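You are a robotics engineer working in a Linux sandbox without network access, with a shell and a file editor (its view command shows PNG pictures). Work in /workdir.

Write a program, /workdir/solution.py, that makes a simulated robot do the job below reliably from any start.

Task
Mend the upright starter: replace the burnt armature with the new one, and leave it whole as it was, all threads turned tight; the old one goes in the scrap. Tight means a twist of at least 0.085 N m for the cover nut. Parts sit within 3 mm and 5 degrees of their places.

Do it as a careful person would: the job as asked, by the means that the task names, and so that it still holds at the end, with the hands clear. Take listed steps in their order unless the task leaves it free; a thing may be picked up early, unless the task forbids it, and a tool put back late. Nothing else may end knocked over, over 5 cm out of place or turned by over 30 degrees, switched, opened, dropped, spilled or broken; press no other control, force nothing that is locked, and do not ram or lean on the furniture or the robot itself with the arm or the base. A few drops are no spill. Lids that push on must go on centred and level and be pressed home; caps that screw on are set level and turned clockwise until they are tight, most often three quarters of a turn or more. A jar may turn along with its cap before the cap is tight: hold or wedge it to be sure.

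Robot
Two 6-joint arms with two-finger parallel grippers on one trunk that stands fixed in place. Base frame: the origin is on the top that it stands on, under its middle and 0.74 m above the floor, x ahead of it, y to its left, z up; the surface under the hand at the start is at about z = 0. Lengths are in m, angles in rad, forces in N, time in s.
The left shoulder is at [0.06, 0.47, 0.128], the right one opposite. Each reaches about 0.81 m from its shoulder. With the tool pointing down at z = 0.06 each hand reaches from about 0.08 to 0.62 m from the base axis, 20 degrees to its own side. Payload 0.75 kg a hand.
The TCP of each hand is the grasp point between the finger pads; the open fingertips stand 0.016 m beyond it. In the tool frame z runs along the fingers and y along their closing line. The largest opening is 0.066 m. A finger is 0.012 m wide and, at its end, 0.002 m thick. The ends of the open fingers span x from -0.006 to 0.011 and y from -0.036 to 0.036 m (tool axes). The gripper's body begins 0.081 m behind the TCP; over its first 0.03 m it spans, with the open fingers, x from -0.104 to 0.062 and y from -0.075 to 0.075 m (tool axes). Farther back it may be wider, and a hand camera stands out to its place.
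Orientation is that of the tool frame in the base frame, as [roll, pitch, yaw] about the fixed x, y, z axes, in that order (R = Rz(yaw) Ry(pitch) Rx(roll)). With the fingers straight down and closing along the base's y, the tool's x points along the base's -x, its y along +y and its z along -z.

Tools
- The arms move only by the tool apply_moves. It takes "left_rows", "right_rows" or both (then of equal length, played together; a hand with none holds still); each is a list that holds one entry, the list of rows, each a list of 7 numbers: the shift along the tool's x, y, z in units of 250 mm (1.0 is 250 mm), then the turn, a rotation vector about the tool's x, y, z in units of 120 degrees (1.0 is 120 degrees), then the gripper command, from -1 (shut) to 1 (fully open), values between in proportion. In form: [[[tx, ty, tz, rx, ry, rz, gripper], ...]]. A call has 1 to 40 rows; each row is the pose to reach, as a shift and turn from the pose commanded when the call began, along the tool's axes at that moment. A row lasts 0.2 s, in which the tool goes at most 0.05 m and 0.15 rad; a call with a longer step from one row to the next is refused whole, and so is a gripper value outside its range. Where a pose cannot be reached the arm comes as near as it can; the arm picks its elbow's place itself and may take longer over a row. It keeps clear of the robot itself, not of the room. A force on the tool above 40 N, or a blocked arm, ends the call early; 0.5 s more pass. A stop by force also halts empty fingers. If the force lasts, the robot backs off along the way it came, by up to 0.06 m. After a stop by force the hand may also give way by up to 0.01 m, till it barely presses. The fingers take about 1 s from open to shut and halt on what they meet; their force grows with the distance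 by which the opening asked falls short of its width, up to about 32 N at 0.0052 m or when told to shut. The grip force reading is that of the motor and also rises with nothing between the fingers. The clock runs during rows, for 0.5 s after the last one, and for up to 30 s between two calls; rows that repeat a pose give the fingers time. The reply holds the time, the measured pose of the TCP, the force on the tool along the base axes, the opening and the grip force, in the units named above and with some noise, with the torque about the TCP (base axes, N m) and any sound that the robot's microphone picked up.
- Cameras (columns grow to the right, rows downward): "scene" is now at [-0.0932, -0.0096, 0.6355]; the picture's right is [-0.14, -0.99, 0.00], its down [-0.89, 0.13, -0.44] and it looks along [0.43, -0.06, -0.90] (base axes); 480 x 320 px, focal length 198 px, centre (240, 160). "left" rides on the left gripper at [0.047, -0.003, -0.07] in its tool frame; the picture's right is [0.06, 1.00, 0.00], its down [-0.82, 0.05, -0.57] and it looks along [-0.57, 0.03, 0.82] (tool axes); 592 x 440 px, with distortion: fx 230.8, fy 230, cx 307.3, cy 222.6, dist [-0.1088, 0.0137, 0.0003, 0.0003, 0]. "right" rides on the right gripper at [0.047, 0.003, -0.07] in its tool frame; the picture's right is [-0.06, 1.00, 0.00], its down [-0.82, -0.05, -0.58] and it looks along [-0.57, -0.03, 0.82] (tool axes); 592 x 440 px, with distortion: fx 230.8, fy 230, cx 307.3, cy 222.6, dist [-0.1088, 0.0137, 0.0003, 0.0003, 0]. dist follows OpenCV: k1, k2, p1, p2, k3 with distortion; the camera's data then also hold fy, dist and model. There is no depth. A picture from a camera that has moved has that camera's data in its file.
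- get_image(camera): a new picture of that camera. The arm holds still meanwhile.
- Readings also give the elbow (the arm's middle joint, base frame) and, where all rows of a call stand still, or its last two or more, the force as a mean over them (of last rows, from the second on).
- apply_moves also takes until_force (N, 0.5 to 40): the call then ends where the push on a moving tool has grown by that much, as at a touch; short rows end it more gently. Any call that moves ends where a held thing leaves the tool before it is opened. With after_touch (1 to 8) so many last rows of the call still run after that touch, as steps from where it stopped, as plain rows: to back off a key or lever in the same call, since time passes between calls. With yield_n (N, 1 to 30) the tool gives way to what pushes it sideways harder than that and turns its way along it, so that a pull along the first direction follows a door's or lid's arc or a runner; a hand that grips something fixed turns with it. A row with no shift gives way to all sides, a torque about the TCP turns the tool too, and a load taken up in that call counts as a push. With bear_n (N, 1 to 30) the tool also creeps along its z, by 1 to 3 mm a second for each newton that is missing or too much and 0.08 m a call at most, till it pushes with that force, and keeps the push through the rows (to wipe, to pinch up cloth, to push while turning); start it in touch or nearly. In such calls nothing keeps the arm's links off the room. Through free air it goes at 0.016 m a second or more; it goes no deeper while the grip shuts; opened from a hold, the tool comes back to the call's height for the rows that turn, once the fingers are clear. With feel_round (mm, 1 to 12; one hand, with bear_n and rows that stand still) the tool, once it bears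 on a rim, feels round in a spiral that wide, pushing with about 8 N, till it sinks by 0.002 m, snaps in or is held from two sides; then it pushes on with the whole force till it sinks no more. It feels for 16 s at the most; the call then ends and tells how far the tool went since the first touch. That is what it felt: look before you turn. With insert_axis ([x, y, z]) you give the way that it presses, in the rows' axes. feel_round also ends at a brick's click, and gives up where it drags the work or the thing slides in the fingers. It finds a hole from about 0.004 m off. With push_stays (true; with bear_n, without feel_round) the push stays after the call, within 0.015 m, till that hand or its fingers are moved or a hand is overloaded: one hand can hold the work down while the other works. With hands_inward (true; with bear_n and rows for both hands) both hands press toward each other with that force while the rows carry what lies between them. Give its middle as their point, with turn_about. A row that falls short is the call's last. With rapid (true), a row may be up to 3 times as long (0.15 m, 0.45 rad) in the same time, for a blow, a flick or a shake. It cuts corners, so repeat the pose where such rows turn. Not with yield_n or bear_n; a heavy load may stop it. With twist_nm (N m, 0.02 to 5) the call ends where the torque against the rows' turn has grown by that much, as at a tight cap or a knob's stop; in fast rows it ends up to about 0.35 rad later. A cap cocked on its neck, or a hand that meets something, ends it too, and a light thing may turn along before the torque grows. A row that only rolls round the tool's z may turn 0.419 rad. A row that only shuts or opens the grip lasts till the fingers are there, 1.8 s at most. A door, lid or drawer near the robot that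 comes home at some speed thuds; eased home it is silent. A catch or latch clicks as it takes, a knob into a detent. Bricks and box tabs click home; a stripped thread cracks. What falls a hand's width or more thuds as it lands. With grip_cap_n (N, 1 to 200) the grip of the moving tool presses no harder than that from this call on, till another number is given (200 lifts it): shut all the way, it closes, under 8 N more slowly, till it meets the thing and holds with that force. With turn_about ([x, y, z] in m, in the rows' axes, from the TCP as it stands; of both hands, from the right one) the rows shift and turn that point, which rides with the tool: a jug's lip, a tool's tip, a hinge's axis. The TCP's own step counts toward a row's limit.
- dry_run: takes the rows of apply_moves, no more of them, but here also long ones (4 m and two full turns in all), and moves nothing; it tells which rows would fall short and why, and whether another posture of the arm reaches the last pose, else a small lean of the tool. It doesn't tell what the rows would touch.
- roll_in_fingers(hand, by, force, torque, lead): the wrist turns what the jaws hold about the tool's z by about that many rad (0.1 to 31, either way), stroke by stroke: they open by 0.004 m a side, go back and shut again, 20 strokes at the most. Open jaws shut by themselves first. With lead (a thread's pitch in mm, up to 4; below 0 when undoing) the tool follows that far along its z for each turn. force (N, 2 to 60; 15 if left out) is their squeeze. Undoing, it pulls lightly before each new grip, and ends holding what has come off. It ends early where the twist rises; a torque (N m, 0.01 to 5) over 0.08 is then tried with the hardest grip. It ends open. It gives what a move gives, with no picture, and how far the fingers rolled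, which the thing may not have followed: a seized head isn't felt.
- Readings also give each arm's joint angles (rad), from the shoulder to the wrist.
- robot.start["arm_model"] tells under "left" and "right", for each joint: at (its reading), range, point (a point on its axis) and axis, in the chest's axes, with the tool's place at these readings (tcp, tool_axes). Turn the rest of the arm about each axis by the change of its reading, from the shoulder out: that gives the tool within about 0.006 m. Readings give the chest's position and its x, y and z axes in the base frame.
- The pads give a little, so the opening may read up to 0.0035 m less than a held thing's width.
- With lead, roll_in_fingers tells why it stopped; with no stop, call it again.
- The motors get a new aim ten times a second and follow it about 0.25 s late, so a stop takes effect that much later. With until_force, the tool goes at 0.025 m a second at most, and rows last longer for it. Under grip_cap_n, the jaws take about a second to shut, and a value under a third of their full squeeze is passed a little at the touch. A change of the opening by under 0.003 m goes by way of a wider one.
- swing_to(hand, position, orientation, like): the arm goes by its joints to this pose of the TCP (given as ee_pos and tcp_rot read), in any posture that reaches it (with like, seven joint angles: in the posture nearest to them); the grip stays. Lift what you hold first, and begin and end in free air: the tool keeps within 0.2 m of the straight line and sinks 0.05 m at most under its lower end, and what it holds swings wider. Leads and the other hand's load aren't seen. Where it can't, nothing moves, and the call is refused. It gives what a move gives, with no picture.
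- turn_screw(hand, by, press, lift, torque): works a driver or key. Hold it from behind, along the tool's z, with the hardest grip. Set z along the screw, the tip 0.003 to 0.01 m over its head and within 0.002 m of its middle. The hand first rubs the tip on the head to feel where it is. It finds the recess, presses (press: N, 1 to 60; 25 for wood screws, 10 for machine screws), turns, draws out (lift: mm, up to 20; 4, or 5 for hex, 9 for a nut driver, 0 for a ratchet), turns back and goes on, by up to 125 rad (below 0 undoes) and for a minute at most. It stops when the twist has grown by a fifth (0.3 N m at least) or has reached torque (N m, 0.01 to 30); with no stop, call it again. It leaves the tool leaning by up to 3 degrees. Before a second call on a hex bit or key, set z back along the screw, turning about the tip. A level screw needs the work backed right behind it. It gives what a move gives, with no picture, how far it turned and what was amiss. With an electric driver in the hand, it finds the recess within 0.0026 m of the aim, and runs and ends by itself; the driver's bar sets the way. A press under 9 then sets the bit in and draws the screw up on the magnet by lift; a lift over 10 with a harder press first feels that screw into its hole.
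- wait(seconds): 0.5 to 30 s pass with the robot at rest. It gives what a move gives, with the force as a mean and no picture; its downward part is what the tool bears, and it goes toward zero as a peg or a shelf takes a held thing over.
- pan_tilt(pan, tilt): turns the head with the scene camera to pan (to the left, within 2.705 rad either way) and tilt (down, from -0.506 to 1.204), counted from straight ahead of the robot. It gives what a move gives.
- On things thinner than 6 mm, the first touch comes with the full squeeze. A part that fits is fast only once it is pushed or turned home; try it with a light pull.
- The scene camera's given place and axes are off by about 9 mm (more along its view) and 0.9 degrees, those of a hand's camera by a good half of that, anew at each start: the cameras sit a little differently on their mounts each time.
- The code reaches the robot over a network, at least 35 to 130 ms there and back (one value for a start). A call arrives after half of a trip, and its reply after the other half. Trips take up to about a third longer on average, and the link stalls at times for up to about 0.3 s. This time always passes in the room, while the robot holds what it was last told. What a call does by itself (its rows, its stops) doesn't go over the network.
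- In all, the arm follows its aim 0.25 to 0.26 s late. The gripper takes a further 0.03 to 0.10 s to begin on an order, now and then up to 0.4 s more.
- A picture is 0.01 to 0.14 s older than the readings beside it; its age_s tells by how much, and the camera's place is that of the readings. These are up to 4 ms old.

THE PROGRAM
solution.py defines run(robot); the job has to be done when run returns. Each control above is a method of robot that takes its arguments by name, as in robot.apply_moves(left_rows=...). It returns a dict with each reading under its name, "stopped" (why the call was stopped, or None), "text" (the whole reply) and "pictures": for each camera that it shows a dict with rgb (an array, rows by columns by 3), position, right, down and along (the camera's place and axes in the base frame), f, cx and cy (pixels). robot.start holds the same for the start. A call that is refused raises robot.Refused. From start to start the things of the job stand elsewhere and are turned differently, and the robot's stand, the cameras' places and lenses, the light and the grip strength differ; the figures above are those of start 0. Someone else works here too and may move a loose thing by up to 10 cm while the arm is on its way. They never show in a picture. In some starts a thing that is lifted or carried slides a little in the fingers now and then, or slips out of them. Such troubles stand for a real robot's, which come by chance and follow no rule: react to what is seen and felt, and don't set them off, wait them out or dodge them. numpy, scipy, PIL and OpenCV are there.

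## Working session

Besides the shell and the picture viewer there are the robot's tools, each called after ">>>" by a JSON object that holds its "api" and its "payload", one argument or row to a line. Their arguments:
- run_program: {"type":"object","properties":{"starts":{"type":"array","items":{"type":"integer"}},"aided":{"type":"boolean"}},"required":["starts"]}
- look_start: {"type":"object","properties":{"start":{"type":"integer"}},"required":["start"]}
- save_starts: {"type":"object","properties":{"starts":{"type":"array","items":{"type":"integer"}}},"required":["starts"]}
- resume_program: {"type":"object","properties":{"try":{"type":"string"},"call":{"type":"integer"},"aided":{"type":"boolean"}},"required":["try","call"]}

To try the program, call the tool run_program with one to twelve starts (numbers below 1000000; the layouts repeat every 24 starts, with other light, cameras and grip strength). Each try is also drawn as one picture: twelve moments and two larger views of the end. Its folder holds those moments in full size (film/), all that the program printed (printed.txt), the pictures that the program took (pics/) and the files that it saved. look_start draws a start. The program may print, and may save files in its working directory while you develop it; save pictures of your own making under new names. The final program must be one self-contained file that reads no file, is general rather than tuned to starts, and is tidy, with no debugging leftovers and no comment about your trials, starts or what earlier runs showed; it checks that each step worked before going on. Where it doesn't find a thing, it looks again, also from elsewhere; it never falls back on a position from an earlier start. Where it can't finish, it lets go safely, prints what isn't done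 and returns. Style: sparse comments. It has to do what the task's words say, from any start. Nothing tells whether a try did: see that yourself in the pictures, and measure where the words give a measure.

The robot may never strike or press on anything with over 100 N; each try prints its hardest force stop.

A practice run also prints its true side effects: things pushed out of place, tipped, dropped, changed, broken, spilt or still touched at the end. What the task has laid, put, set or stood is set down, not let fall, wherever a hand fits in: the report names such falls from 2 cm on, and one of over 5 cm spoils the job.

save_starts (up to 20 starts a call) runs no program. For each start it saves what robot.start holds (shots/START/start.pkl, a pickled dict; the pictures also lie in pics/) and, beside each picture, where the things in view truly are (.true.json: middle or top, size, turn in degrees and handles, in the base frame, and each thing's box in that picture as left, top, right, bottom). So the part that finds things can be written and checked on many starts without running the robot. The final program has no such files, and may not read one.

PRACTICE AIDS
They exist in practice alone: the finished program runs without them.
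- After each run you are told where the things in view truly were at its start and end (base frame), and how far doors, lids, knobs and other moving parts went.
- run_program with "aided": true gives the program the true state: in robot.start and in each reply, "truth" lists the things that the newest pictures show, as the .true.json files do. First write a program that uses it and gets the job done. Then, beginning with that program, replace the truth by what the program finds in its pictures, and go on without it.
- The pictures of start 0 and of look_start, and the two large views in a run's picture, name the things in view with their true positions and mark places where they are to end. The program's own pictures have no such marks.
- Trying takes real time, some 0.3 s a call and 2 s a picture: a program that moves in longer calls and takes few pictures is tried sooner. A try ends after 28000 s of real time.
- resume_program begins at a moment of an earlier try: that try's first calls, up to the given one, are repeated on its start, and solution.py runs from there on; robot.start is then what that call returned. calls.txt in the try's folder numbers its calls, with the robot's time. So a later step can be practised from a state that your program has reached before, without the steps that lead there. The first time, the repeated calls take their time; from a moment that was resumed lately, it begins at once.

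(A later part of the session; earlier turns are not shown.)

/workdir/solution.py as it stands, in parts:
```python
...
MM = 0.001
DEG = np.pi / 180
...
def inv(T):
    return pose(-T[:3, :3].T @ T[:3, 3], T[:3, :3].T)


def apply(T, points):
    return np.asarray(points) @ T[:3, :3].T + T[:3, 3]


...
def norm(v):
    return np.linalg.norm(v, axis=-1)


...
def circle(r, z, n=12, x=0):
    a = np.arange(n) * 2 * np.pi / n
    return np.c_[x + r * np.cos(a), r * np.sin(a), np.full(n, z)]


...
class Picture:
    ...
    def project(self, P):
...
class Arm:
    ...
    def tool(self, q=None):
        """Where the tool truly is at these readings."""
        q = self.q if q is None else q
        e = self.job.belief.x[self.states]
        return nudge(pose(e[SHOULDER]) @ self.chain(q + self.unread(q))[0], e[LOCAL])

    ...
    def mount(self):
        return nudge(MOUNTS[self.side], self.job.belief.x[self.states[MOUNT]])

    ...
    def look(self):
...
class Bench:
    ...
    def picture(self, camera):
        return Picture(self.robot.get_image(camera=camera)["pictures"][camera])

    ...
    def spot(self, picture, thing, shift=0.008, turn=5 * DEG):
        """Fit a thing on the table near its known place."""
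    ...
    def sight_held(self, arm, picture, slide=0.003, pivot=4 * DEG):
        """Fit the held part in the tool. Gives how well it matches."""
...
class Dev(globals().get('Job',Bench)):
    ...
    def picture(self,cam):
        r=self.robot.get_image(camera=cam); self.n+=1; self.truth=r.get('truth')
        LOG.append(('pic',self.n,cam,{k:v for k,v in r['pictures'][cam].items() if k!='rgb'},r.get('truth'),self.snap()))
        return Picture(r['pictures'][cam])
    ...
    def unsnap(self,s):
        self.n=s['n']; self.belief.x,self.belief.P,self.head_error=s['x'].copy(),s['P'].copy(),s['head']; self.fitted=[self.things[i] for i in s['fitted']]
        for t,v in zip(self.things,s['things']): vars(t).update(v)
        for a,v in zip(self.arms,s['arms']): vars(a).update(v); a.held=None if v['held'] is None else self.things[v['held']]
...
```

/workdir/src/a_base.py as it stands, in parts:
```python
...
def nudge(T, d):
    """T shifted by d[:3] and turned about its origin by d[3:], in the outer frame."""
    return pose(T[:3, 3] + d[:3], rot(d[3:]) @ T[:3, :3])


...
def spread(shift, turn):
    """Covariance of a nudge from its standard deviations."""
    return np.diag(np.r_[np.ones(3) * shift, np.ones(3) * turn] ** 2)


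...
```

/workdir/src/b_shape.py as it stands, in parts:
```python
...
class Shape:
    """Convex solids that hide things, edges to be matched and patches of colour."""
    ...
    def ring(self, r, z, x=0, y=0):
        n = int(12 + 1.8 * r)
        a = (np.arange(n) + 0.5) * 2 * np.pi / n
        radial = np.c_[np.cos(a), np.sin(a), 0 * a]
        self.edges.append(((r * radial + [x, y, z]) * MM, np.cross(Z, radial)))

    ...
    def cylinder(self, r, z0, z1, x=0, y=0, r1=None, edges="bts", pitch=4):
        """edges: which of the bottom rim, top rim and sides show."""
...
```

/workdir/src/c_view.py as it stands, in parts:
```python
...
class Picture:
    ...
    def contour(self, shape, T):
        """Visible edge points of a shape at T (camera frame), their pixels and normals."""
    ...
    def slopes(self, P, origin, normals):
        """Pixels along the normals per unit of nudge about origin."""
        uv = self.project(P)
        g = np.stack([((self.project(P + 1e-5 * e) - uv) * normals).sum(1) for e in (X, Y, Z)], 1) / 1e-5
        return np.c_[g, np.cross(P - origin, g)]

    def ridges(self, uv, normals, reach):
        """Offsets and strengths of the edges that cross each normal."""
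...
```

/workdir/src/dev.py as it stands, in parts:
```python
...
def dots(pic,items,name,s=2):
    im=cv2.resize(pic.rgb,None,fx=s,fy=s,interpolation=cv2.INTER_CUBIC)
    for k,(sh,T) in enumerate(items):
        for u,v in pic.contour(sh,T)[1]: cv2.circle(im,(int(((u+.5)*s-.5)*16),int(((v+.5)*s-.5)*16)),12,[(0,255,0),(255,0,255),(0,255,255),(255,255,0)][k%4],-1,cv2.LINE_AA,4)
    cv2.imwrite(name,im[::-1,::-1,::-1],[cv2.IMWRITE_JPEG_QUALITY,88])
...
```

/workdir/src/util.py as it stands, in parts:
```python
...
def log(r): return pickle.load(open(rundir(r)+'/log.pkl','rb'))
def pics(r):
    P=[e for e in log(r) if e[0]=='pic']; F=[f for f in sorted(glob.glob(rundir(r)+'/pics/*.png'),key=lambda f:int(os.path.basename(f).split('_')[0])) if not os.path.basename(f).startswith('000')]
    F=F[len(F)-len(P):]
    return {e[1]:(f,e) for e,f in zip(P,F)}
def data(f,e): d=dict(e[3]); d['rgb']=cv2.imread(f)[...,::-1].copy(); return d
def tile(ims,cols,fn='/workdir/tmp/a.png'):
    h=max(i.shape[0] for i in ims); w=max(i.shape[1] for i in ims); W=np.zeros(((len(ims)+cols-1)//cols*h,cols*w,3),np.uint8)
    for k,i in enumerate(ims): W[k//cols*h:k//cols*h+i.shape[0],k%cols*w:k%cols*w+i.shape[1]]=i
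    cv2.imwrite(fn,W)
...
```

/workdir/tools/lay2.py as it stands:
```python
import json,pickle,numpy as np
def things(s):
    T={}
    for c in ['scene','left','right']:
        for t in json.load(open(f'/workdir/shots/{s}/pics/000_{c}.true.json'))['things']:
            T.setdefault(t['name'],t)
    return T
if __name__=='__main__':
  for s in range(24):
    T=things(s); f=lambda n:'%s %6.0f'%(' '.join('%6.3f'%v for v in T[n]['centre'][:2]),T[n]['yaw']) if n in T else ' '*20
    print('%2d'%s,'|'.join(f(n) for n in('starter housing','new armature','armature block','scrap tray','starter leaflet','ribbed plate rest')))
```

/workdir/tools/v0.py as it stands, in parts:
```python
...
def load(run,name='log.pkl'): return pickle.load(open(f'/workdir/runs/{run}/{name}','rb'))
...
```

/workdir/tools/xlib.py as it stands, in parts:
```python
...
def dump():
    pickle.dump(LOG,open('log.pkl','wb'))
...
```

```bash
cd /workdir/src; ls ../runs | tail -20; ls ../runs/012_start0 ../runs/012_start0/pics; cat ../runs/012_start0/printed.txt | cut -c1-260; cat t4.py t7.py
```

```text
003_start0
004_start0
005_start1
005_start19
005_start3
005_start6
006_start0
007_start0
008_start0
009_start0
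010_start0
011_start0
012_start0
012_start14
012_start15
012_start2
../runs/012_start0:
a40.jpg
calls.txt
film
film.png
h48.jpg
h50.jpg
h52.jpg
h54.jpg
h56.jpg
h58.jpg
h60.jpg
log.pkl
pics
printed.txt
solution.py

../runs/012_start0/pics:
000_left.json
000_left.png
000_right.json
000_right.png
000_scene.json
000_scene.png
008_scene.json
008_scene.png
009_right.json
009_right.png
012_right.json
012_right.png
015_right.json
015_right.png
017_right.json
017_right.png
021_right.json
021_right.png
024_right.json
024_right.png
026_right.json
026_right.png
029_left.json
029_left.png
031_left.json
031_left.png
034_left.json
034_left.png
037_left.json
037_left.png
041_left.json
041_left.png
043_left.json
043_left.png
046_left.json
046_left.png
053_right.json
053_right.png
056_right.json
056_right.png
063_right.json
063_right.png
065_right.json
065_right.png
068_right.json
068_right.png
070_right.json
070_right.png
073_right.json
073_right.png
075_right.json
075_right.png
078_right.json
078_right.png
7 learn 0.99 m 1 [-1.28 -0.31  0.52] [0.41 0.26 0.02]
9 learn 0.66 m 6 [ 14.32 -21.61 -20.21] [ 3.63 -1.75  6.81]
11 learn 0.67 m 8 [-2.45 -2.18 -0.48] [ 0.01 -0.45 -0.29]
13 learn 0.75 m 2 [0.5  1.12 0.41] [-0.15  0.04 -0.04]
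16 learn 0.68 m 7 [-0.95  1.66  0.69] [-0.4  -0.11 -0.01]
18 learn 0.69 m 2 [0.42 0.   0.58] [-0.04  0.14  0.06]
20 learn 0.71 m 2 [-0.2   0.26  0.58] [-0.12 -0.1  -0.09]
22 learn 0.96 m 2 [-4.06  3.17 -6.38] [0.2  0.07 0.04]
24 learn 0.66 m 8 [-27.41   0.04   0.67] [-1.99  0.63 -2.2 ]
26 learn 0.67 m 3 [-0.98 -2.95  1.04] [ 0.53 -0.23  0.18]
28 learn 0.76 m 2 [-0.37 -0.71 -0.99] [ 0.23  0.06 -0.03]
31 learn 0.68 m 3 [0.79 1.07 0.15] [-0.15  0.13  0.1 ]
33 learn 0.73 m 2 [ 0.48  0.37 -0.2 ] [0.02 0.05 0.06]
35 learn 0.71 m 1 [0.06 0.07 0.35] [-0.03 -0.03 -0.01]
37 MARK surveyed t 100.7
starter [204.48 124.56 112.05] [0.208, 0.123, 0.086] -69.0 head [-8.51  1.82  0.  ]
new armature [8.27 2.36]
armature block [-2.14 -0.42]
scrap tray [-0.41 -5.65]
[('right', 0), ('right', 1), ('right', 2), ('right', 4)]
40 spot new armature 0.52 m 13 [-16.07   4.02  -5.27] [-0.85  0.13  4.48] 0.81
[ 0.35  0.06 -0.  ] [([0.35, 0.058, 0.018], 170.0, 90)]
42 spot new armature 0.55 m 9 [ 0.76  1.82 -5.04] [ 0.38 -0.05  0.16] 0.78
46 MARK at new t 118.9
47 gripped r t 120.2 err [ 0.31 -0.4   0.55] [ 0.2   0.2  -0.18] F [3.3, 4.9, 0.7] T [-0.13, 0.1, 0.06] op 0.0212 ff 32.5
48 gripped r t 120.2 err [ 0.31 -0.4   0.55] [ 0.2   0.2  -0.18] F [3.3, 4.9, 0.7] T [-0.13, 0.1, 0.06] op 0.0212 ff 32.5
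48 held new armature 0.49 m 2 [ 0.07 -1.    3.39] [ 0.11 -0.94 -0.29]
   total [ 0.07 -1.    3.39  0.11 -0.94 -0.29] [([0.35, 0.058, 0.018], 171.0, 90)]
50 lift r t 122.4 err [ 0.11 -1.42 -2.12] [-0.17  0.01 -0.35] F [0.1, -0.6, -4.5] T [-0.15, 0.16, 0.06] op 0.0212 ff 31.3
50 held new armature 0.46 m 2 [-4.07 -0.06  1.33] [ 0.24 -3.7  -0.05]
   total [-4.   -1.05  4.72  0.36 -4.64 -0.34] [([0.351, 0.057, 0.019], 178.0, 85)]
52 lift r t 125.3 err [-0.26 -0.73 -2.84] [-0.17  0.25 -0.3 ] F [0.4, -0.2, -6.4] T [-0.07, 0.05, 0.05] op 0.0209 ff 32.2
52 held new armature 0.52 m 6 [-18.3   -0.5   16.46] [  0.46 -15.65  -0.06]
   total [-22.3   -1.55  21.18   0.85 -20.29  -0.37] [([0.35, 0.056, 0.023], -168.0, 71)]
54 lift r t 128.6 err [ 0.81 -0.51 -4.21] [-0.17  0.03 -0.29] F [1.2, 0.9, -5.1] T [-0.08, -0.01, 0.0] op 0.0209 ff 31.9
54 held new armature 0.52 m 0 [-4.12  0.37  2.78] [-0.24 -2.95  0.09]
   total [-26.43  -1.18  23.96   0.64 -23.24  -0.21] [([0.351, 0.056, 0.04], -167.0, 68)]
56 waited r t 133.6 err [ 0.85 -0.71 -3.25] [-0.2   0.01 -0.28] F [1.1, 0.4, -5.7] T [-0.03, -0.03, -0.01] op 0.0209 ff 32.1
56 held new armature 0.50 m 0 [-0.54  0.69  0.58] [-0.3  -0.26  0.22]
   total [-26.96  -0.49  24.55   0.39 -23.5    0.06] [([0.351, 0.056, 0.041], -167.0, 67)]
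58 swung r t 138.6 err [ 1.6  -0.08 -0.83] [ 0.05 -0.1  -0.38] F [1.6, 1.7, -3.4] T [-0.11, 0.11, 0.05] op 0.0209 ff 31.8
58 held new armature 0.54 m 1 [-1.69 -1.32  0.96] [ 0.51 -1.2  -0.43]
   total [-28.65  -1.81  25.5    0.81 -24.7   -0.46] [([0.261, 0.006, 0.136], -152.0, 60)]
60 waited r t 142.6 err [ 1.6  -0.13 -0.72] [ 0.03 -0.14 -0.37] F [2.1, 2.2, -2.8] T [-0.08, 0.06, -0.01] op 0.0209 ff 31.8
60 held new armature 0.53 m 0 [-0.08 -0.   -0.04] [-0.01 -0.06 -0.  ]
   total [-28.74  -1.81  25.46   0.8  -24.76  -0.46] [([0.261, 0.006, 0.136], -152.0, 60)]
from t2 import *
sys.path.insert(0,'/workdir/tools')
from lay2 import things
def P(t): return pose((*t['centre'][:2],0),rot(t['yaw']*DEG*Z))
def shot(k,c): 
    s=pickle.load(open(f'/workdir/shots/{k}/start.pkl','rb')); return Picture(s['pictures'][c])
if __name__=='__main__':
  ims=[]
  B=Shape(); B.box((-62,62),(-22,22),5,40,edges='ts',pitch=3); B.box((-62,62),(-36,36),0,5,edges='t',pitch=3)
  Tr=Shape(); 
  for a,b in (((-74,-55),(74,-55)),((-74,55),(74,55)),((80,-49),(80,49)),((-80,-49),(-80,49))): Tr.line((*a,35),(*b,35),3)
  for k,c,n,sh,z in((14,'right','armature block',B,40),(3,'right','armature block',B,40),(14,'right','armature block',B,4),(8,'right','scrap tray',Tr,35),(3,'right','scrap tray',Tr,4)):
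    p=shot(k,c); T=inv(p.camera)@P(things(k)[n]); S=spread(15*MM,3*DEG); F,C,s=refine(p,sh,T,S,seek(p,sh,T,S)); print(s,gap(T,F))
    ims.append(rect(p,F,X,Y,(0,0,z),(-90,90),(-65,65),3.3))
  p=shot(5,'scene'); L=P(things(5).get('starter leaflet',things(0)['starter leaflet']))
  for k in (8,14,4,12):
    p=shot(k,'scene'); L=P(things(k)['starter leaflet']); s=Shape(); 
    for a,b in(((-210,-96.5,0),(210,-96.5,0)),((-210,-96.5,0),(-210,37,265)),((210,-96.5,0),(210,37,265)),((-210,37,265),(210,37,265)),((210,-96.5,0),(210,96.5,0)),((-210,-96.5,0),(-210,96.5,0))): s.line(a,b,10)
    im=cv2.resize(p.rgb[...,::-1],None,fx=2,fy=2,interpolation=cv2.INTER_CUBIC)
    for u,v in p.contour(s,inv(p.camera)@L)[1]: cv2.circle(im,(int(2*u),int(2*v)),1,(255,0,255),-1)
    ims.append(im[:429,160:754])
  tile(ims,3)
from t4 import *
import time
ST=Shape((HOUSING,np.eye(4)),*[ON[k] for k in('plate','cover',-1,1)])
def grid(x,y,s): return lattice(np.arange(*x,s),np.arange(*y,s),0)
ims=[]; out={}
for k in range(24):
    T=things(k); p=shot(k,'scene'); res=[]; items=[]; t0=time.time()
    for n,sh,rest,pl,turns in (('starter housing',ST,UPRIGHT,grid((.05,.55),(-.35,.35),.012),24),('new armature',NEW,LYING,grid((0,.6),(-.5,.4),.007),24),('armature block',BLOCK,UPRIGHT,grid((0,.6),(-.5,.25),.01),24),('scrap tray',TRAY,UPRIGHT,grid((0,.6),(-.65,.3),.012),24),('starter leaflet',LEAFLET,UPRIGHT,grid((.2,.7),(-.3,.3),.015),48)):
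        sc,F,_=hunt(p,sh,[rest],pl,.003,np.arange(24)*15*DEG if turns==24 else np.arange(-45,46,5)*DEG); place=F@inv(rest); items.append((sh,inv(p.camera)@F)); out[k,n]=place
        if n in T:
            G=P(T[n]); yaw=heading(place[:3,0])/DEG-T[n]['yaw']
            if 'leaf' in n: G=G@pose((0,-.0965,0)); yaw-=90
            if n=='new armature': yaw-=90
            res.append('%.2f %4.0f %4.0f %4.0f'%(sc,*((place-G)[:2,3]*1e3),wrap(yaw,180)))
        else: res.append('%.2f      -        '%sc)
    print('%2d'%k,' | '.join(res),'%.1fs'%(time.time()-t0)); dots(p,items,'/workdir/tmp/s.png'); ims.append(cv2.resize(cv2.imread('/workdir/tmp/s.png')[::-1,::-1][100:520,160:800],None,fx=.7,fy=.7,interpolation=cv2.INTER_AREA))
tile(ims,4); pickle.dump(out,open('/workdir/tmp/found.pkl','wb'))
```

View /workdir/start0/pics/000_scene.png

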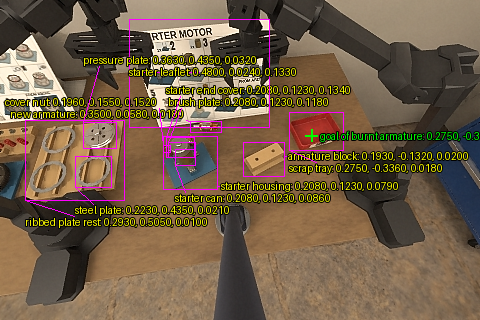

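```bash
cd /workdir/src; cat t2.py; grep -n "new gripped" -A12 ../runs/010_start0/printed.txt | cut -c1-200; python - <<'E'
import pickle
from util import *
L=log('012_start0')
for e in L:
    if e[0]=='pic' and e[1]==42: print([t for t in e[4] if 'arm' in t['name']])
import json,glob
t=json.load(open(glob.glob('/workdir/shots/0/**/*scene.true.json',recursive=True)[0]))
for x in (t if isinstance(t,list) else t['things']): print({k:v for k,v in x.items() if k!='box'})
E
```

```text
from t1 import *
def rect(pic,T,u,v,o,ur,vr,s=8):
    a=np.arange(ur[0],ur[1],1/s); b=np.arange(vr[1],vr[0],-1/s); P=(np.array(o)+a[None,:,None]*u+b[:,None,None]*v)*MM
    im=cv2.remap(pic.rgb[...,::-1].copy(),pic.project(apply(T,P)).astype(np.float32),None,cv2.INTER_CUBIC); im=(255*(im/255)**.75).astype(np.uint8)
    for x in range(-100,130,10):
        X_=int((x-ur[0])*s); Y_=int((vr[1]-x)*s); cv2.putText(im,str(x),(X_+2,10),0,.35,(0,255,0)); cv2.putText(im,str(x),(0,Y_-2),0,.35,(0,255,0))
    for x in range(-100,130,5):
        for y in range(-100,170,5): cv2.circle(im,(int((x-ur[0])*s),int((vr[1]-y)*s)),1+(x%10==0 and y%10==0),(0,255,0),-1)
    return im
if __name__=='__main__':
  job,at=replay('009'); job.on={'plate':ON['plate']}; ims=[]
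  for n,z in((215,126),(217,126),(217,117)):
    A,pic=at(n); T=inv(pic.camera)@job.belief.starter(); T,C,sh=refine(pic,job.shape(),T,spread(1*MM,.3*DEG)); ims.append(rect(pic,T,X,Y,(0,0,z),(-45,45),(-30,30),5.5))
  L=pickle.load(open('/workdir/runs/004_start0/log.pkl','rb')); pic=Picture(L[-1][1]['pictures']['left'])
  s=Shape(); s.cylinder(4.5,0,30,edges='bs',pitch=2); s.cylinder(18,42,75,edges='s',pitch=2); s.cylinder(11,84,103,edges='ts',pitch=2); s.cylinder(4,103,114,edges='ts',pitch=2)
  W=pose((.35,.058,.018),rot(80*DEG*Z)@rot(np.pi/2*Y)); best=[]
  for f in (0,np.pi):
    T=inv(pic.camera)@W@pose(R=rot(f*X))@pose(-.057*Z); S=spread(8*MM,3*DEG); F=seek(pic,s,T,S); F,C,sh=refine(pic,s,T,S,F); best.append((sh,F)); print(sh)
  F=max(best,key=lambda b:b[0])[1]; e=inv(F)[:3,3]; e[2]=0; e/=norm(e)
  tile([np.hstack(ims),rect(pic,F,Z,np.cross(e,Z),(0,0,0),(-8,122),(-24,24),11)],1)
52:309 new gripped t 563.8 tip [149.88  86.91   7.49] err [-0.13 -0.38  0.42] [ 0.15 -0.41  0.  ] F [-4.1, 7.6, -0.3] T [-0.12, -0.15, 0.01] op 0.0209 ff 5.9 q6 -0.69
53-20 [([0.351, 0.062, 0.027], -158.0, 66, [0.037, 0.037, 0.114])] 0.0206 6.2
54-45 [([0.352, 0.08, 0.043], -142.0, 44, [0.037, 0.037, 0.114])] 0.0203 5.6
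55-70 [([0.358, 0.104, 0.054], -134.0, 22, [0.037, 0.037, 0.114])] 0.02 4.1
56-317 STOPPED stopped in row 8 (left hand): the held thing left the tool; the commanded pose is now the measured one
57-90 [([0.333, 0.21, 0.018], -25.0, 90, [0.037, 0.037, 0.114])] 0.0 15.8
58-[([0.36, 0.197, 0.018], -25.0, 90, [0.037, 0.037, 0.114])]
59-[([0.36, 0.197, 0.018], -25.0, 90, [0.037, 0.037, 0.114])] 0.0
60-324 MARK hung
[{'name': 'new armature', 'centre': [0.35, 0.058, 0.018], 'size': [0.037, 0.037, 0.114], 'yaw': 170.0, 'tilt': 90, 'foot_top_z': [-0.007, 0.043]}, {'name': 'armature block', 'centre': [0.193, -0.132, 0.02], 'size': [0.124, 0.072, 0.04], 'yaw': -69.0, 'tilt': 0, 'foot_top_z': [0.0, 0.04]}]
{'name': 'starter housing', 'centre': [0.208, 0.123, 0.079], 'size': [0.15, 0.116, 0.157], 'yaw': -69.0, 'tilt': 0, 'foot_top_z': [0.0, 0.157]}
{'name': 'starter can', 'centre': [0.208, 0.123, 0.086], 'size': [0.052, 0.052, 0.056], 'yaw': -69.0, 'tilt': 0, 'foot_top_z': [0.058, 0.114]}
{'name': 'new armature', 'centre': [0.35, 0.058, 0.018], 'size': [0.037, 0.037, 0.114], 'yaw': 170.0, 'tilt': 90, 'foot_top_z': [-0.007, 0.043]}
{'name': 'brush plate', 'centre': [0.208, 0.123, 0.118], 'size': [0.084, 0.052, 0.016], 'yaw': -69.0, 'tilt': 0, 'foot_top_z': [0.11, 0.126]}
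{'name': 'starter end cover', 'centre': [0.208, 0.123, 0.134], 'size': [0.084, 0.052, 0.034], 'yaw': -69.0, 'tilt': 0, 'foot_top_z': [0.117, 0.151]}
{'name': 'cover nut', 'centre': [0.196, 0.155, 0.152], 'size': [0.014, 0.014, 0.014], 'yaw': -69.0, 'tilt': 0, 'foot_top_z': [0.145, 0.159]}
{'name': 'cover nut', 'centre': [0.221, 0.09, 0.152], 'size': [0.014, 0.014, 0.014], 'yaw': -69.0, 'tilt': 0, 'foot_top_z': [0.145, 0.159]}
{'name': 'scrap', 'top': [0.275, -0.336, 0.004], 'size': [0.154, 0.104], 'yaw': -81.0}
{'name': 'armature block', 'centre': [0.193, -0.132, 0.02], 'size': [0.124, 0.072, 0.04], 'yaw': -69.0, 'tilt': 0, 'foot_top_z': [0.0, 0.04]}
{'name': 'starter leaflet', 'centre': [0.48, 0.024, 0.133], 'size': [0.42, 0.193, 0.265], 'yaw': -89.0, 'tilt': 0, 'foot_top_z': [0.0, 0.265]}
{'name': 'pressure plate', 'centre': [0.363, 0.435, 0.032], 'size': [0.109, 0.109, 0.023], 'yaw': -80.0, 'tilt': 0, 'foot_top_z': [0.02, 0.043]}
{'name': 'steel plate', 'centre': [0.223, 0.435, 0.021], 'size': [0.109, 0.109, 0.002], 'yaw': -94.0, 'tilt': 0, 'foot_top_z': [0.02, 0.022]}
{'name': 'scrap tray', 'centre': [0.275, -0.336, 0.018], 'size': [0.16, 0.11, 0.035], 'yaw': -81.0, 'tilt': 0, 'foot_top_z': [0.0, 0.035]}
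{'name': 'ribbed plate rest', 'centre': [0.293, 0.505, 0.01], 'size': [0.276, 0.276, 0.02], 'yaw': -90.0, 'tilt': 0, 'foot_top_z': [0.0, 0.02]}
```

```bash
cd /workdir/src; cat > tl.py <<'E'
from util import *
from solution import *
def rect(pic,T,u,v,o,ur,vr,s=8):
    a=np.arange(ur[0],ur[1],1/s); b=np.arange(vr[1],vr[0],-1/s); P=(np.array(o)+a[None,:,None]*u+b[:,None,None]*v)*MM
    im=cv2.remap(pic.rgb[...,::-1].copy(),pic.project(apply(T,P)).astype(np.float32),None,cv2.INTER_CUBIC); im=(255*(im/255)**.75).astype(np.uint8)
    for x in range(-100,130,10):
        X_=int((x-ur[0])*s); Y_=int((vr[1]-x)*s); cv2.putText(im,str(x),(X_+2,10),0,.35,(0,255,0)); cv2.putText(im,str(x),(0,Y_-2),0,.35,(0,255,0))
    for x in range(-100,130,5):
        for y in range(-100,170,5): cv2.circle(im,(int((x-ur[0])*s),int((vr[1]-y)*s)),1,(0,255,0),-1)
    return im
class FakeRobot:
    def __init__(s,k=0): s.start=pickle.load(open(f'/workdir/shots/{k%24}/start.pkl','rb'))
def at(run,n):
    """job, arm, picture as they were when picture n was taken"""
    f,e=pics(run)[n]; job=Dev(FakeRobot()); job.unsnap(e[5]); job.picture=lambda c:Picture(data(f,e)); job.truth=e[4]
    if e[2]=='scene':
        p=job.picture(0); p.camera[:3,3]+=job.head_error; return job,None,p
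    A=job.arms[e[2]=='right']; return job,A,A.look()
E
cat > t12.py <<'E'
from tl import *
ims=[]
for run,n in (('012_start0',42),('012_start0',60),('012_start14',56),('012_start15',39)):
    job,A,pic=at(run,n)
    if A.held: job.sight_held(A,pic); W=A.tool()@A.hold
    else: job.spot(pic,job.new,.002,1*DEG); W=job.new.pose
    F=inv(pic.camera)@W; e=inv(F)[:3,3]; print('eye',e*1e3); e[2]=0; e/=norm(e)
    ims.append(rect(pic,F,Z,np.cross(e,Z),(0,0,0),(-12,128),(-24,24),6))
tile(ims,2)
E
python t12.py
```

```text
42 spot new armature 0.55 m 9 [ 0.76  1.82 -5.04] [ 0.38 -0.05  0.16] 0.78
eye [-115.99    3.21  105.48]
60 held new armature 0.53 m 0 [-0.08 -0.01 -0.03] [-0.   -0.05 -0.  ]
eye [-76.08   3.32 143.94]
56 held new armature 0.55 m 0 [-0.11  0.   -0.17] [ 0.02 -0.14  0.01]
eye [-57.88   4.9  166.93]Traceback (most recent call last):
  File "/workdir/src/t12.py", line 4, in <module>
    job,A,pic=at(run,n)
              ~~^^^^^^^
  File "/workdir/src/tl.py", line 15, in at
    f,e=pics(run)[n]; job=Dev(FakeRobot()); job.unsnap(e[5]); job.picture=lambda c:Picture(data(f,e)); job.truth=e[4]
        ~~~~~~~~~^^^
KeyError: 39
```

View /workdir/tmp/a.png

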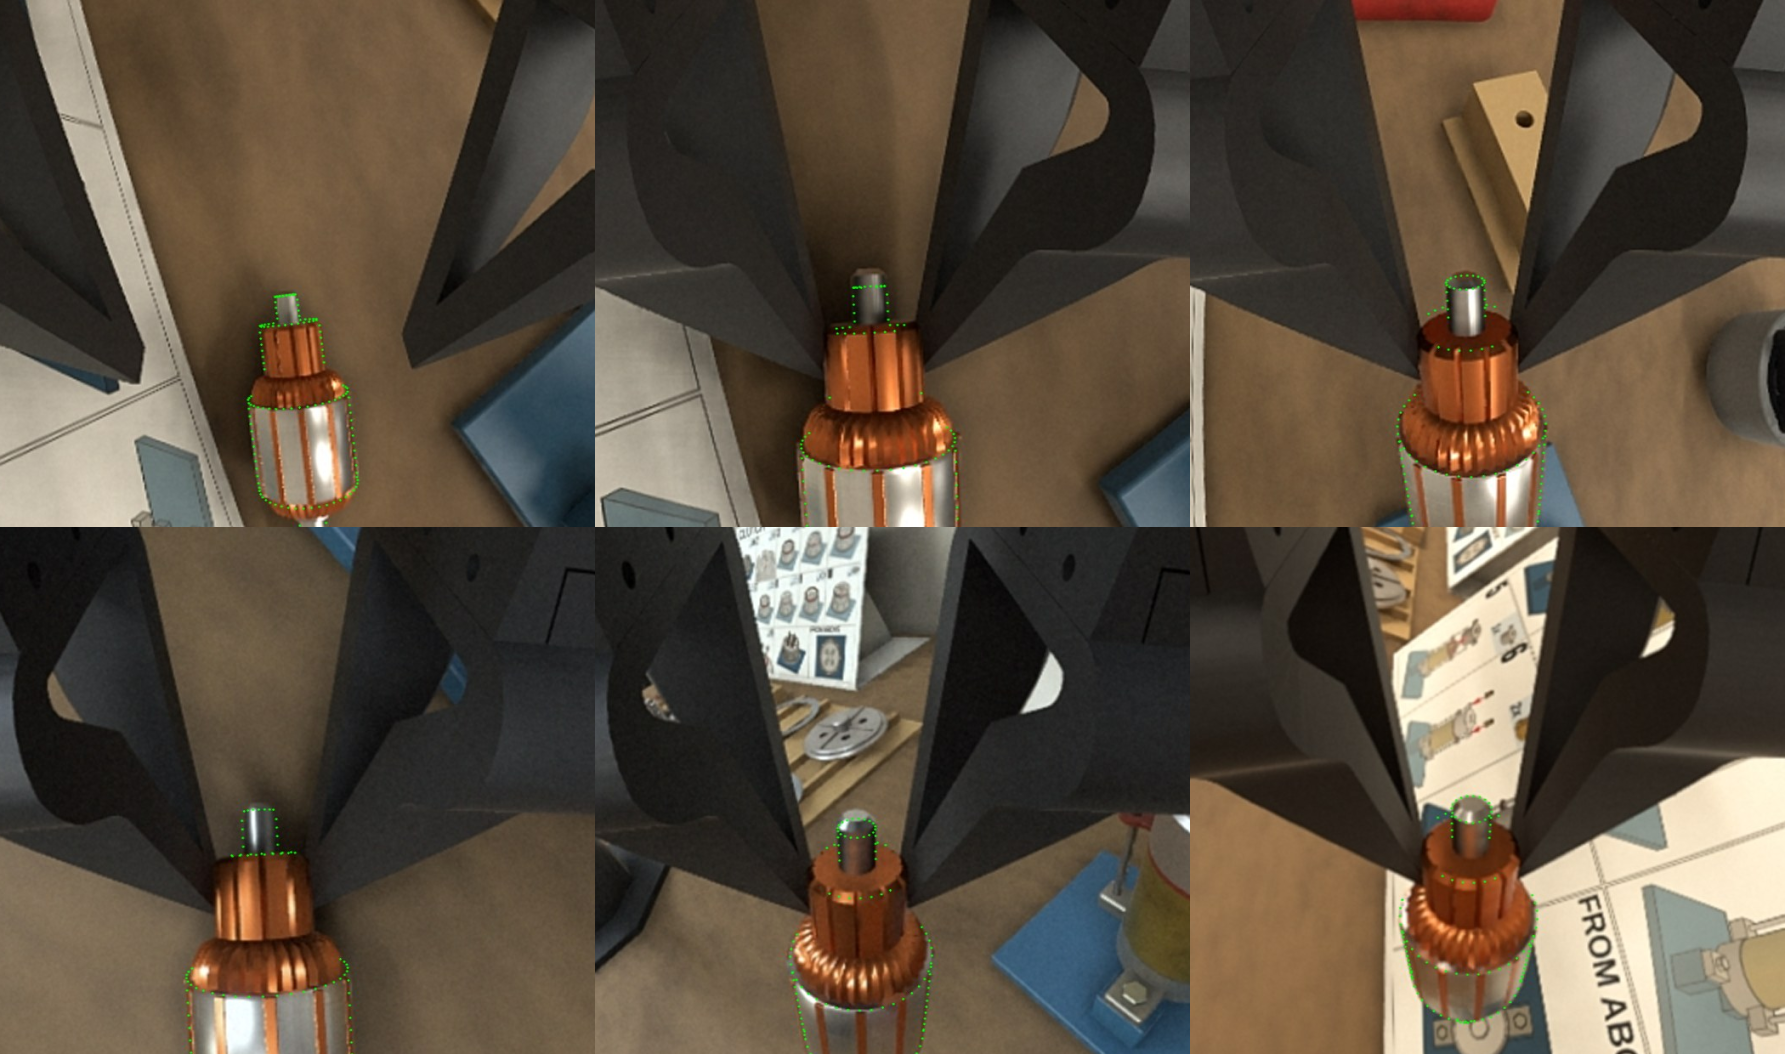

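```bash
cd /workdir/src; sed -i "s/('012_start15',39)/('012_start2',42)/" t12.py; python t12.py
```

```text
42 spot new armature 0.55 m 9 [ 0.76  1.82 -5.04] [ 0.38 -0.05  0.16] 0.78
eye [-115.99    3.21  105.48]
60 held new armature 0.53 m 0 [-0.08 -0.01 -0.03] [-0.   -0.05 -0.  ]
eye [-76.08   3.32 143.94]
56 held new armature 0.55 m 0 [-0.11  0.   -0.17] [ 0.02 -0.14  0.01]
eye [-57.88   4.9  166.93]Traceback (most recent call last):
  File "/workdir/src/t12.py", line 4, in <module>
    job,A,pic=at(run,n)
              ~~^^^^^^^
  File "/workdir/src/tl.py", line 15, in at
    f,e=pics(run)[n]; job=Dev(FakeRobot()); job.unsnap(e[5]); job.picture=lambda c:Picture(data(f,e)); job.truth=e[4]
        ~~~~~~~~~^^^
KeyError: 42
```

View /workdir/tmp/a.png

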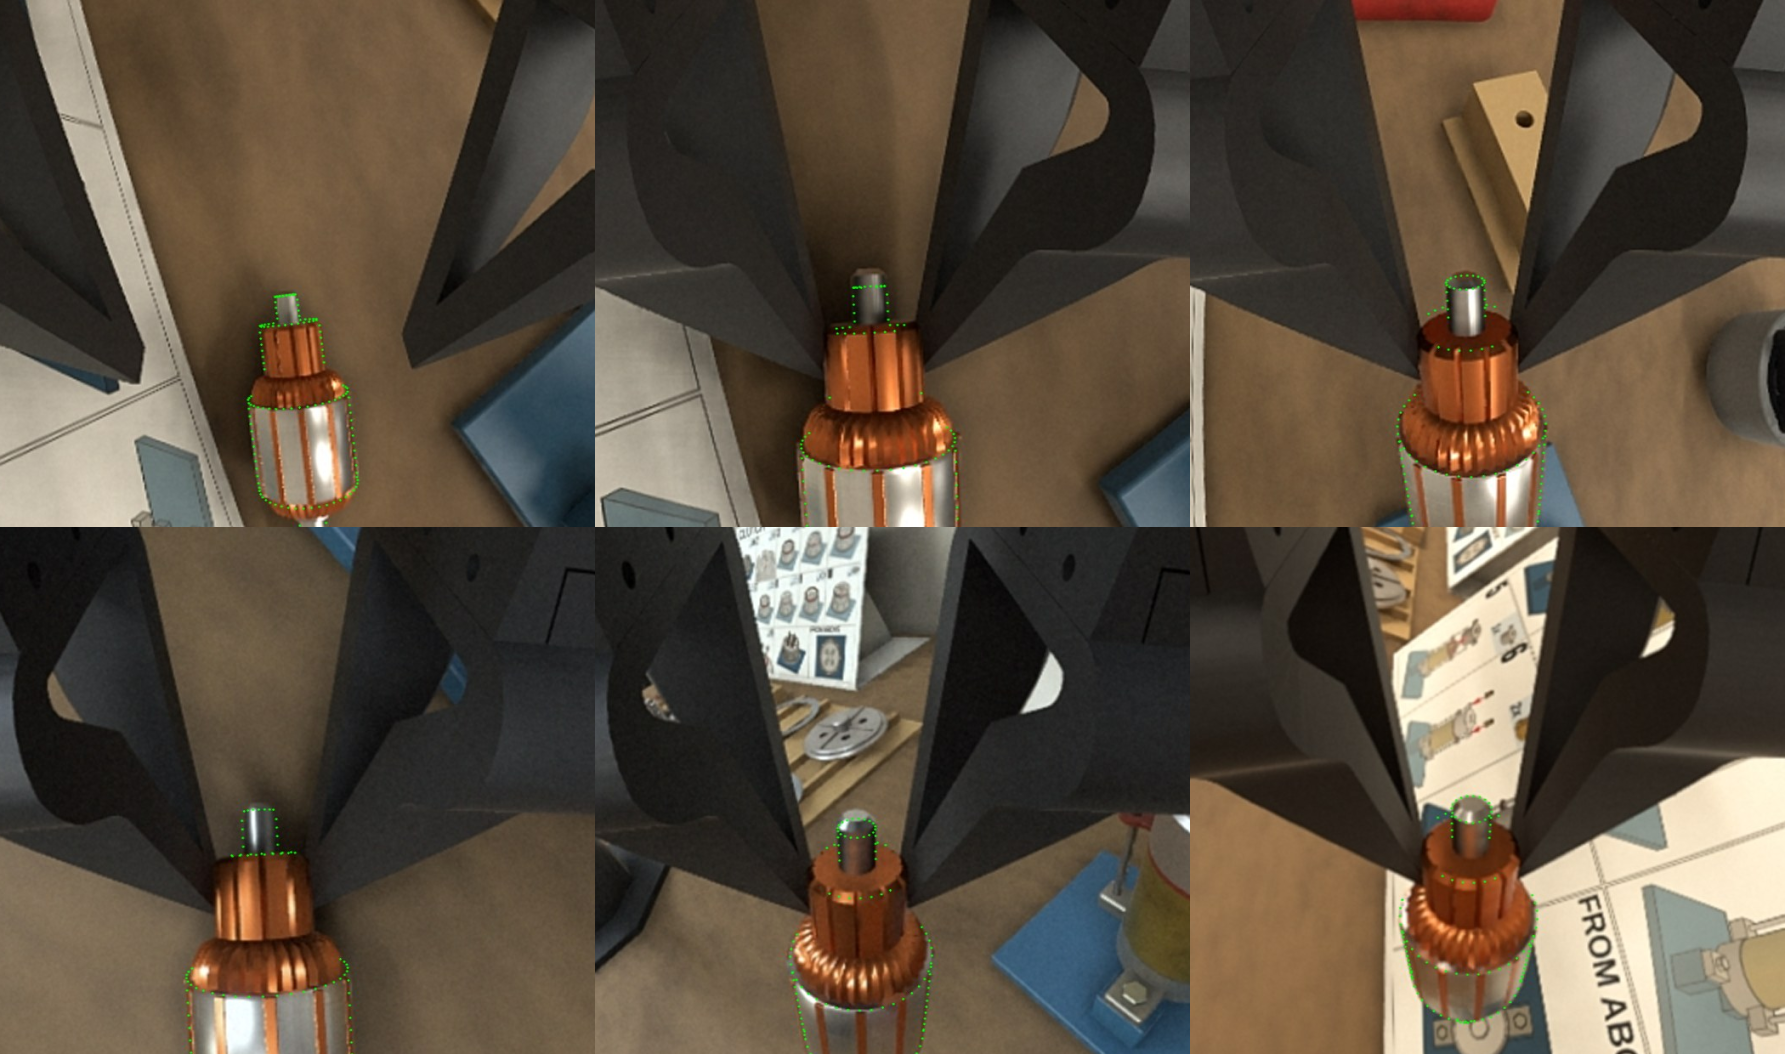

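```bash
cd /workdir/src; cat > t12.py <<'E'
from tl import *
import solution as S
Dev.report=lambda *a:None
views=[]
for st in (0,2,14,15):
    run='012_start%d'%st; P=pics(run); m=[e[1] for e in log(run) if e[0]=='mark'][0]
    for n in P:
        if n>m:
            job,A,pic=at(run,n)
            if A.held: job.sight_held(A,pic,pivot=8*DEG); W=A.tool()@A.hold
            else: job.spot(pic,job.new); W=job.new.pose
            views.append((run,n,pic,inv(pic.camera)@W,A.held is not None, A.mount()))
pickle.dump(views,open('/workdir/tmp/views.pkl','wb')); print([(v[0][9:],v[1]) for v in views])
ims=[]
for i in (1,2,10,11,19,28):
    run,n,pic,F,held,M=views[i]; e=inv(F)[:3,3]; print(run,n,'eye',e*1e3); e[2]=0; e/=norm(e)
    ims.append(rect(pic,F,Z,np.cross(e,Z),(0,0,0),(-12,128),(-24,24),6))
tile(ims,2)
E
rm ../tmp/a.png; python t12.py
```

```text
[('0', 40), ('0', 42), ('0', 48), ('0', 50), ('0', 52), ('0', 54), ('0', 56), ('0', 58), ('0', 60), ('2', 39), ('2', 41), ('2', 48), ('2', 50), ('2', 52), ('2', 54), ('2', 56), ('2', 58), ('2', 60), ('14', 39), ('14', 41), ('14', 44), ('14', 46), ('14', 48), ('14', 50), ('14', 52), ('14', 54), ('14', 56), ('15', 40), ('15', 42), ('15', 45), ('15', 47), ('15', 49), ('15', 51), ('15', 53), ('15', 55), ('15', 57)]
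012_start0 42 eye [-115.98    3.19  105.52]
012_start0 48 eye [-92.89   4.57 111.28]
012_start2 41 eye [-114.98    0.83   98.29]
012_start2 48 eye [-91.16   1.27 103.14]
012_start14 41 eye [-118.77    4.94  103.87]
012_start15 42 eye [-116.77   -7.11  104.95]
```

View /workdir/tmp/a.png

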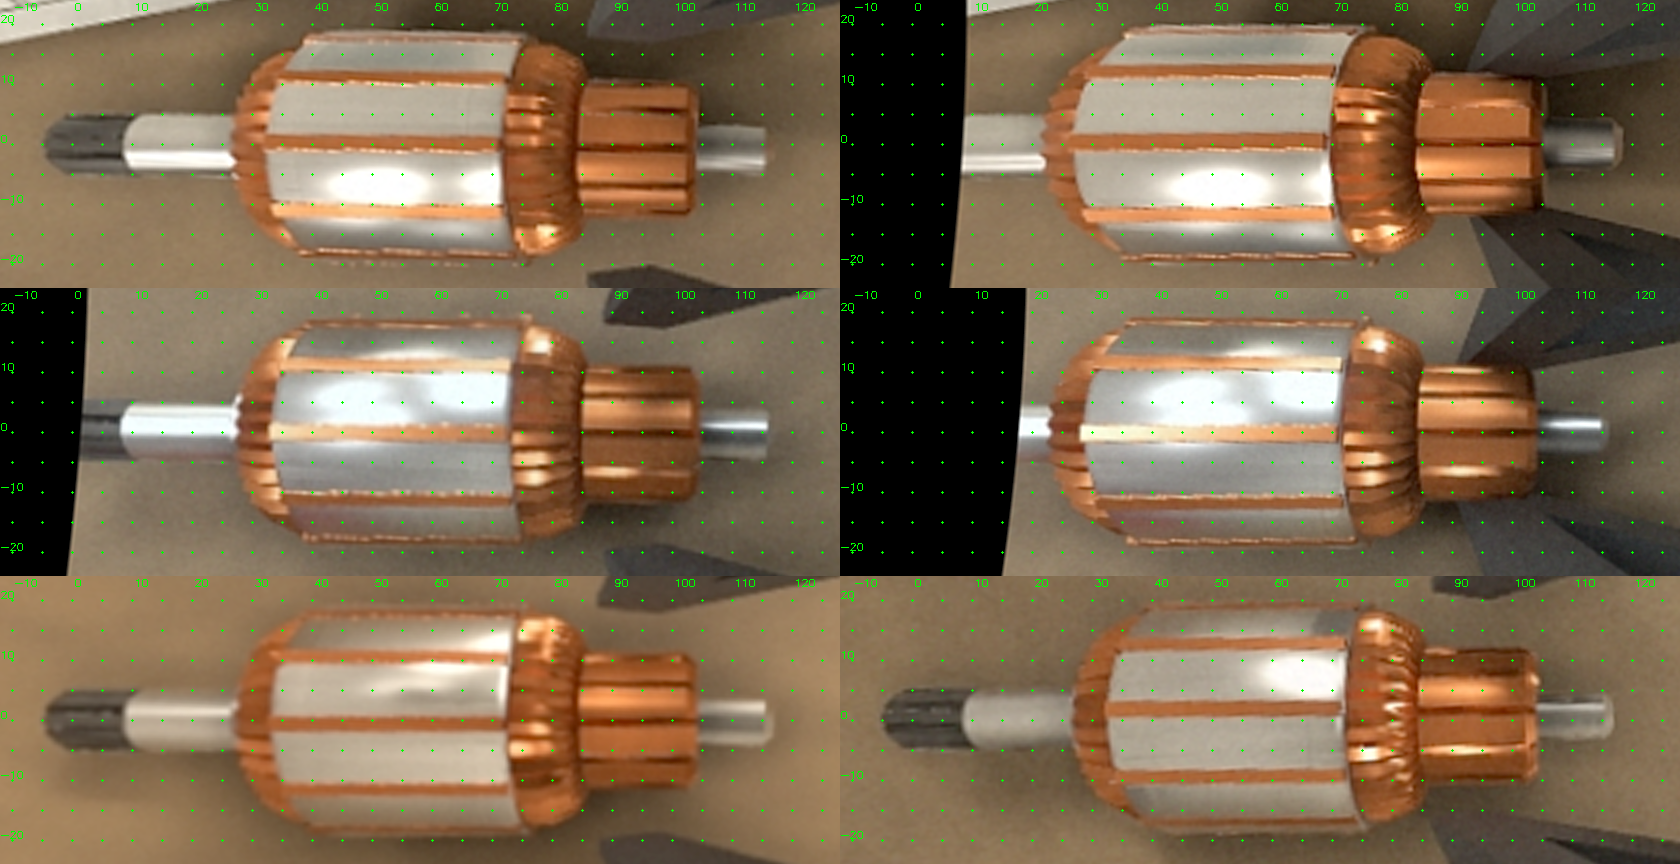

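```bash
cd /workdir/src; cat > t13.py <<'E'
from tl import *
views=pickle.load(open('/workdir/tmp/views.pkl','rb'))
# features: name -> (kind, r, z0, z1)
F={'p0':['ring',4.6,0.3],'p1':['ring',5,14],'ps':['side',4.8,1,14],'ss':['side',5,14,32],'c0':['ring',18,43],'c1':['ring',18,77],'cs':['side',18.2,43,77],
   'm0':['ring',11,86],'m1':['ring',11,102.5],'ms':['side',11,86,102.5],'t0':['ring',4,103],'t1':['ring',4,112.7],'t2':['ring',2.8,114],'ts':['side',4,103,112.7]}
def full():
    s=Shape(); s.cylinder(4.8,0,14,edges=''); s.cylinder(5,14,34,edges=''); s.cylinder(12,34,F['c0'][2],r1=17,edges=''); s.cylinder(F['c1'][1],F['c0'][2],F['c1'][2],edges='')
    s.cylinder(16.8,F['c1'][2],81,r1=16,edges=''); s.cylinder(16,81,F['m0'][2]-.5,r1=12,edges=''); s.cylinder(11,F['m0'][2],F['m1'][2],edges=''); s.cylinder(4,F['m1'][2],F['t1'][2],edges=''); s.cylinder(4,F['t1'][2],114,r1=2.8,edges='')
    return s
def feat(f,sol):
    s=Shape()
    if f[0]=='ring': s.ring(f[1],f[2])
    else: s.cylinder(f[1],f[2],f[3],edges='s',pitch=2.5)
    s.solids=sol; return s
names=list(F); Ts=[v[3].copy() for v in views]
for it,w in enumerate((2.5,2,1.5,1.5,1.2,1.2,1,1,.8,.8,.7,.7)):
    sol=full().solids; shapes={k:feat(F[k],sol) for k in names}; n=2*len(names); N=n+6*len(views); H=np.zeros((N,N)); g=np.zeros(N); stat={k:[] for k in names}
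    for i,v in enumerate(views):
        pic,T=v[2],Ts[i]; pic.blockers=Shape(); sl=slice(n+6*i,n+6*i+6); H[sl,sl]+=np.linalg.inv(spread(.01,.1))
        for j,k in enumerate(names):
            P,uv,nr=pic.contour(shapes[k],T)
            if not len(P): continue
            J=pic.slopes(P,T[:3,3],nr); loc=apply(inv(T),P)*[1,1,0]; rad=(loc/norm(loc)[:,None])@T[:3,:3].T
            off,st=pic.ridges(uv,nr,np.ceil(2.5*w+1)); p=st*np.exp(-.5*(off/w)**2); tot=p.sum(1)+.25; wt=p.sum(1)/tot/max(w,.9)**2; r=(p*off).sum(1)/np.maximum(p.sum(1),1e-6)
            A=np.zeros((len(P),N)); A[:,sl]=J; A[:,2*j]=(J[:,:3]*rad).sum(1)*MM; A[:,2*j+1]=J[:,:3]@T[:3,2]*MM*(F[k][0]=='ring')
            H+=A.T@(wt[:,None]*A); g+=A.T@(wt*r); stat[k]+=list((st.clip(0,1)*np.exp(-.5*(off/.6)**2)).max(1))
    for j,k in enumerate(names):
        H[2*j,2*j]+=1e4 if k in('ms','m0','t0','t1') else 1; H[2*j+1,2*j+1]+=1e5 if k in('p0','t2') else .3
    d=np.linalg.solve(H,g)
    for j,k in enumerate(names):
        F[k][1]+=d[2*j]
        if F[k][0]=='ring': F[k][2]+=d[2*j+1]
    for i in range(len(views)): Ts[i]=nudge(Ts[i],d[n+6*i:n+6*i+6])
for k in names: print(k,F[k][0],np.round(F[k][1:],2),len(stat[k]),'%.2f'%np.mean(stat[k]))
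for v,T in zip(views,Ts):
    if not v[4]: print(v[0],v[1],'height',[round((apply(v[2].camera@T,[0,0,z]))[2]*1e3,1) for z in (0,.06,.114)])
    else: Hh=v[5]@T; print(v[0],v[1],'beta %.1f'%(np.arccos(-Hh[2,2])/DEG),apply(Hh,[0,0,.0975])*1e3,apply(Hh,[0,0,0])[1]*1e3)
ims=[]
for i in (2,8,11,17,26,35):
    v=views[i]; s=Shape(*[(feat(F[k],[]),np.eye(4)) for k in names]); s.solids=full().solids; dots(v[2],[(s,Ts[i])],'/workdir/tmp/s.png',s=2); ims.append(cv2.imread('/workdir/tmp/s.png')[330:880,420:720])
tile(ims,6)
E
python t13.py
```

```text
p0 ring [4.6 0.3] 0 nan
p1 ring [ 4.49 10.79] 0 nan
ps side [ 4.46  1.   14.  ] 0 nan
ss side [ 4.45 14.   32.  ] 0 nan
c0 ring [18.97 40.45] 917 0.57
c1 ring [17.91 75.02] 933 0.60
cs side [18.72 43.   77.  ] 936 0.66
m0 ring [11.02 84.61] 526 0.66
m1 ring [ 11.59 101.89] 505 0.51
ms side [ 11.01  86.   102.5 ] 96 0.68
t0 ring [  3.96 102.95] 338 0.68
t1 ring [  3.95 114.02] 560 0.60
t2 ring [  3.83 114.  ] 540 0.61
ts side [  3.67 103.   112.7 ] 0 nan
012_start0 40 height [np.float64(2.7), np.float64(5.6), np.float64(8.1)]
012_start0 42 height [np.float64(5.9), np.float64(8.8), np.float64(11.4)]
012_start0 48 beta 52.0 [ 2.43 -0.28 11.28] -1.7721598926829543
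012_start0 50 beta 47.3 [ 2.52  0.08 11.42] -0.4777646931974295
012_start0 52 beta 33.1 [3.78 0.   9.87] -0.8012619763097459
012_start0 54 beta 30.1 [ 3.91 -0.09  9.99] -0.058114703971798125
012_start0 56 beta 30.1 [ 3.91 -0.09 10.03] -0.04991568946012461
012_start0 58 beta 29.0 [ 3.87 -0.19 10.35] -0.523948777751527
012_start0 60 beta 29.0 [ 3.88 -0.18 10.31] -0.5769932168859272
012_start2 39 height [np.float64(3.7), np.float64(6.6), np.float64(9.2)]
012_start2 41 height [np.float64(7.2), np.float64(9.6), np.float64(11.7)]
012_start2 48 beta 60.1 [ 1.99  0.06 10.64] -0.4407949625286787
012_start2 50 beta 47.7 [ 2.77 -0.15 10.08] 0.050449736313275914
012_start2 52 beta 36.6 [ 3.98 -0.23  8.61] -0.7699462673832038
012_start2 54 beta 24.1 [ 5.09 -0.23  7.66] -1.0383531349619406
012_start2 56 beta 23.4 [ 5.26 -0.21  7.35] -1.093840190492178
012_start2 58 beta 23.6 [ 4.91 -0.32  8.52] -0.807060590214446
012_start2 60 beta 23.6 [ 4.92 -0.34  8.53] -0.7806220487297758
012_start14 39 height [np.float64(6.4), np.float64(8.9), np.float64(11.2)]
012_start14 41 height [np.float64(8.3), np.float64(10.8), np.float64(13.1)]
012_start14 44 beta 53.0 [ 2.6  -0.27 11.49] 1.694687874712478
012_start14 46 beta 44.2 [ 3.01 -0.51 11.47] -1.881421691894934
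012_start14 48 beta 32.8 [ 4.16 -0.03 10.02] -0.3058568884895226
012_start14 50 beta 18.0 [ 5.34 -0.09  9.3 ] -0.9433795518166976
012_start14 52 beta 18.1 [ 5.29 -0.07  9.41] -0.8469439670088551
012_start14 54 beta 8.0 [7.81 0.15 6.26] 1.2832828655104251
012_start14 56 beta 8.0 [7.79 0.17 6.27] 1.2644585331213642
012_start15 40 height [np.float64(8.2), np.float64(10.4), np.float64(12.3)]
012_start15 42 height [np.float64(10.1), np.float64(11.9), np.float64(13.5)]
012_start15 45 beta 52.3 [ 0.54  0.49 11.73] 0.2748736422389115
012_start15 47 beta 47.4 [ 0.94  0.44 11.41] 0.5177052682018967
012_start15 49 beta 46.6 [ 0.91  0.6  11.55] 0.3304999927473077
012_start15 51 beta 46.4 [ 0.93  0.65 11.48] 0.3007732255799669
012_start15 53 beta 46.1 [ 0.97  0.63 11.46] 0.3492595467998946
012_start15 55 beta 45.0 [ 1.07  0.65 11.21] 0.4635600848723314
012_start15 57 beta 44.9 [ 1.07  0.64 11.22] 0.4638655287858475
numpy/_core/fromnumeric.py:3860: RuntimeWarning: Mean of empty slice.
  return _methods._mean(a, axis=axis, dtype=dtype,
numpy/_core/_methods.py:144: RuntimeWarning: invalid value encountered in scalar divide
  ret = ret.dtype.type(ret / rcount)
```

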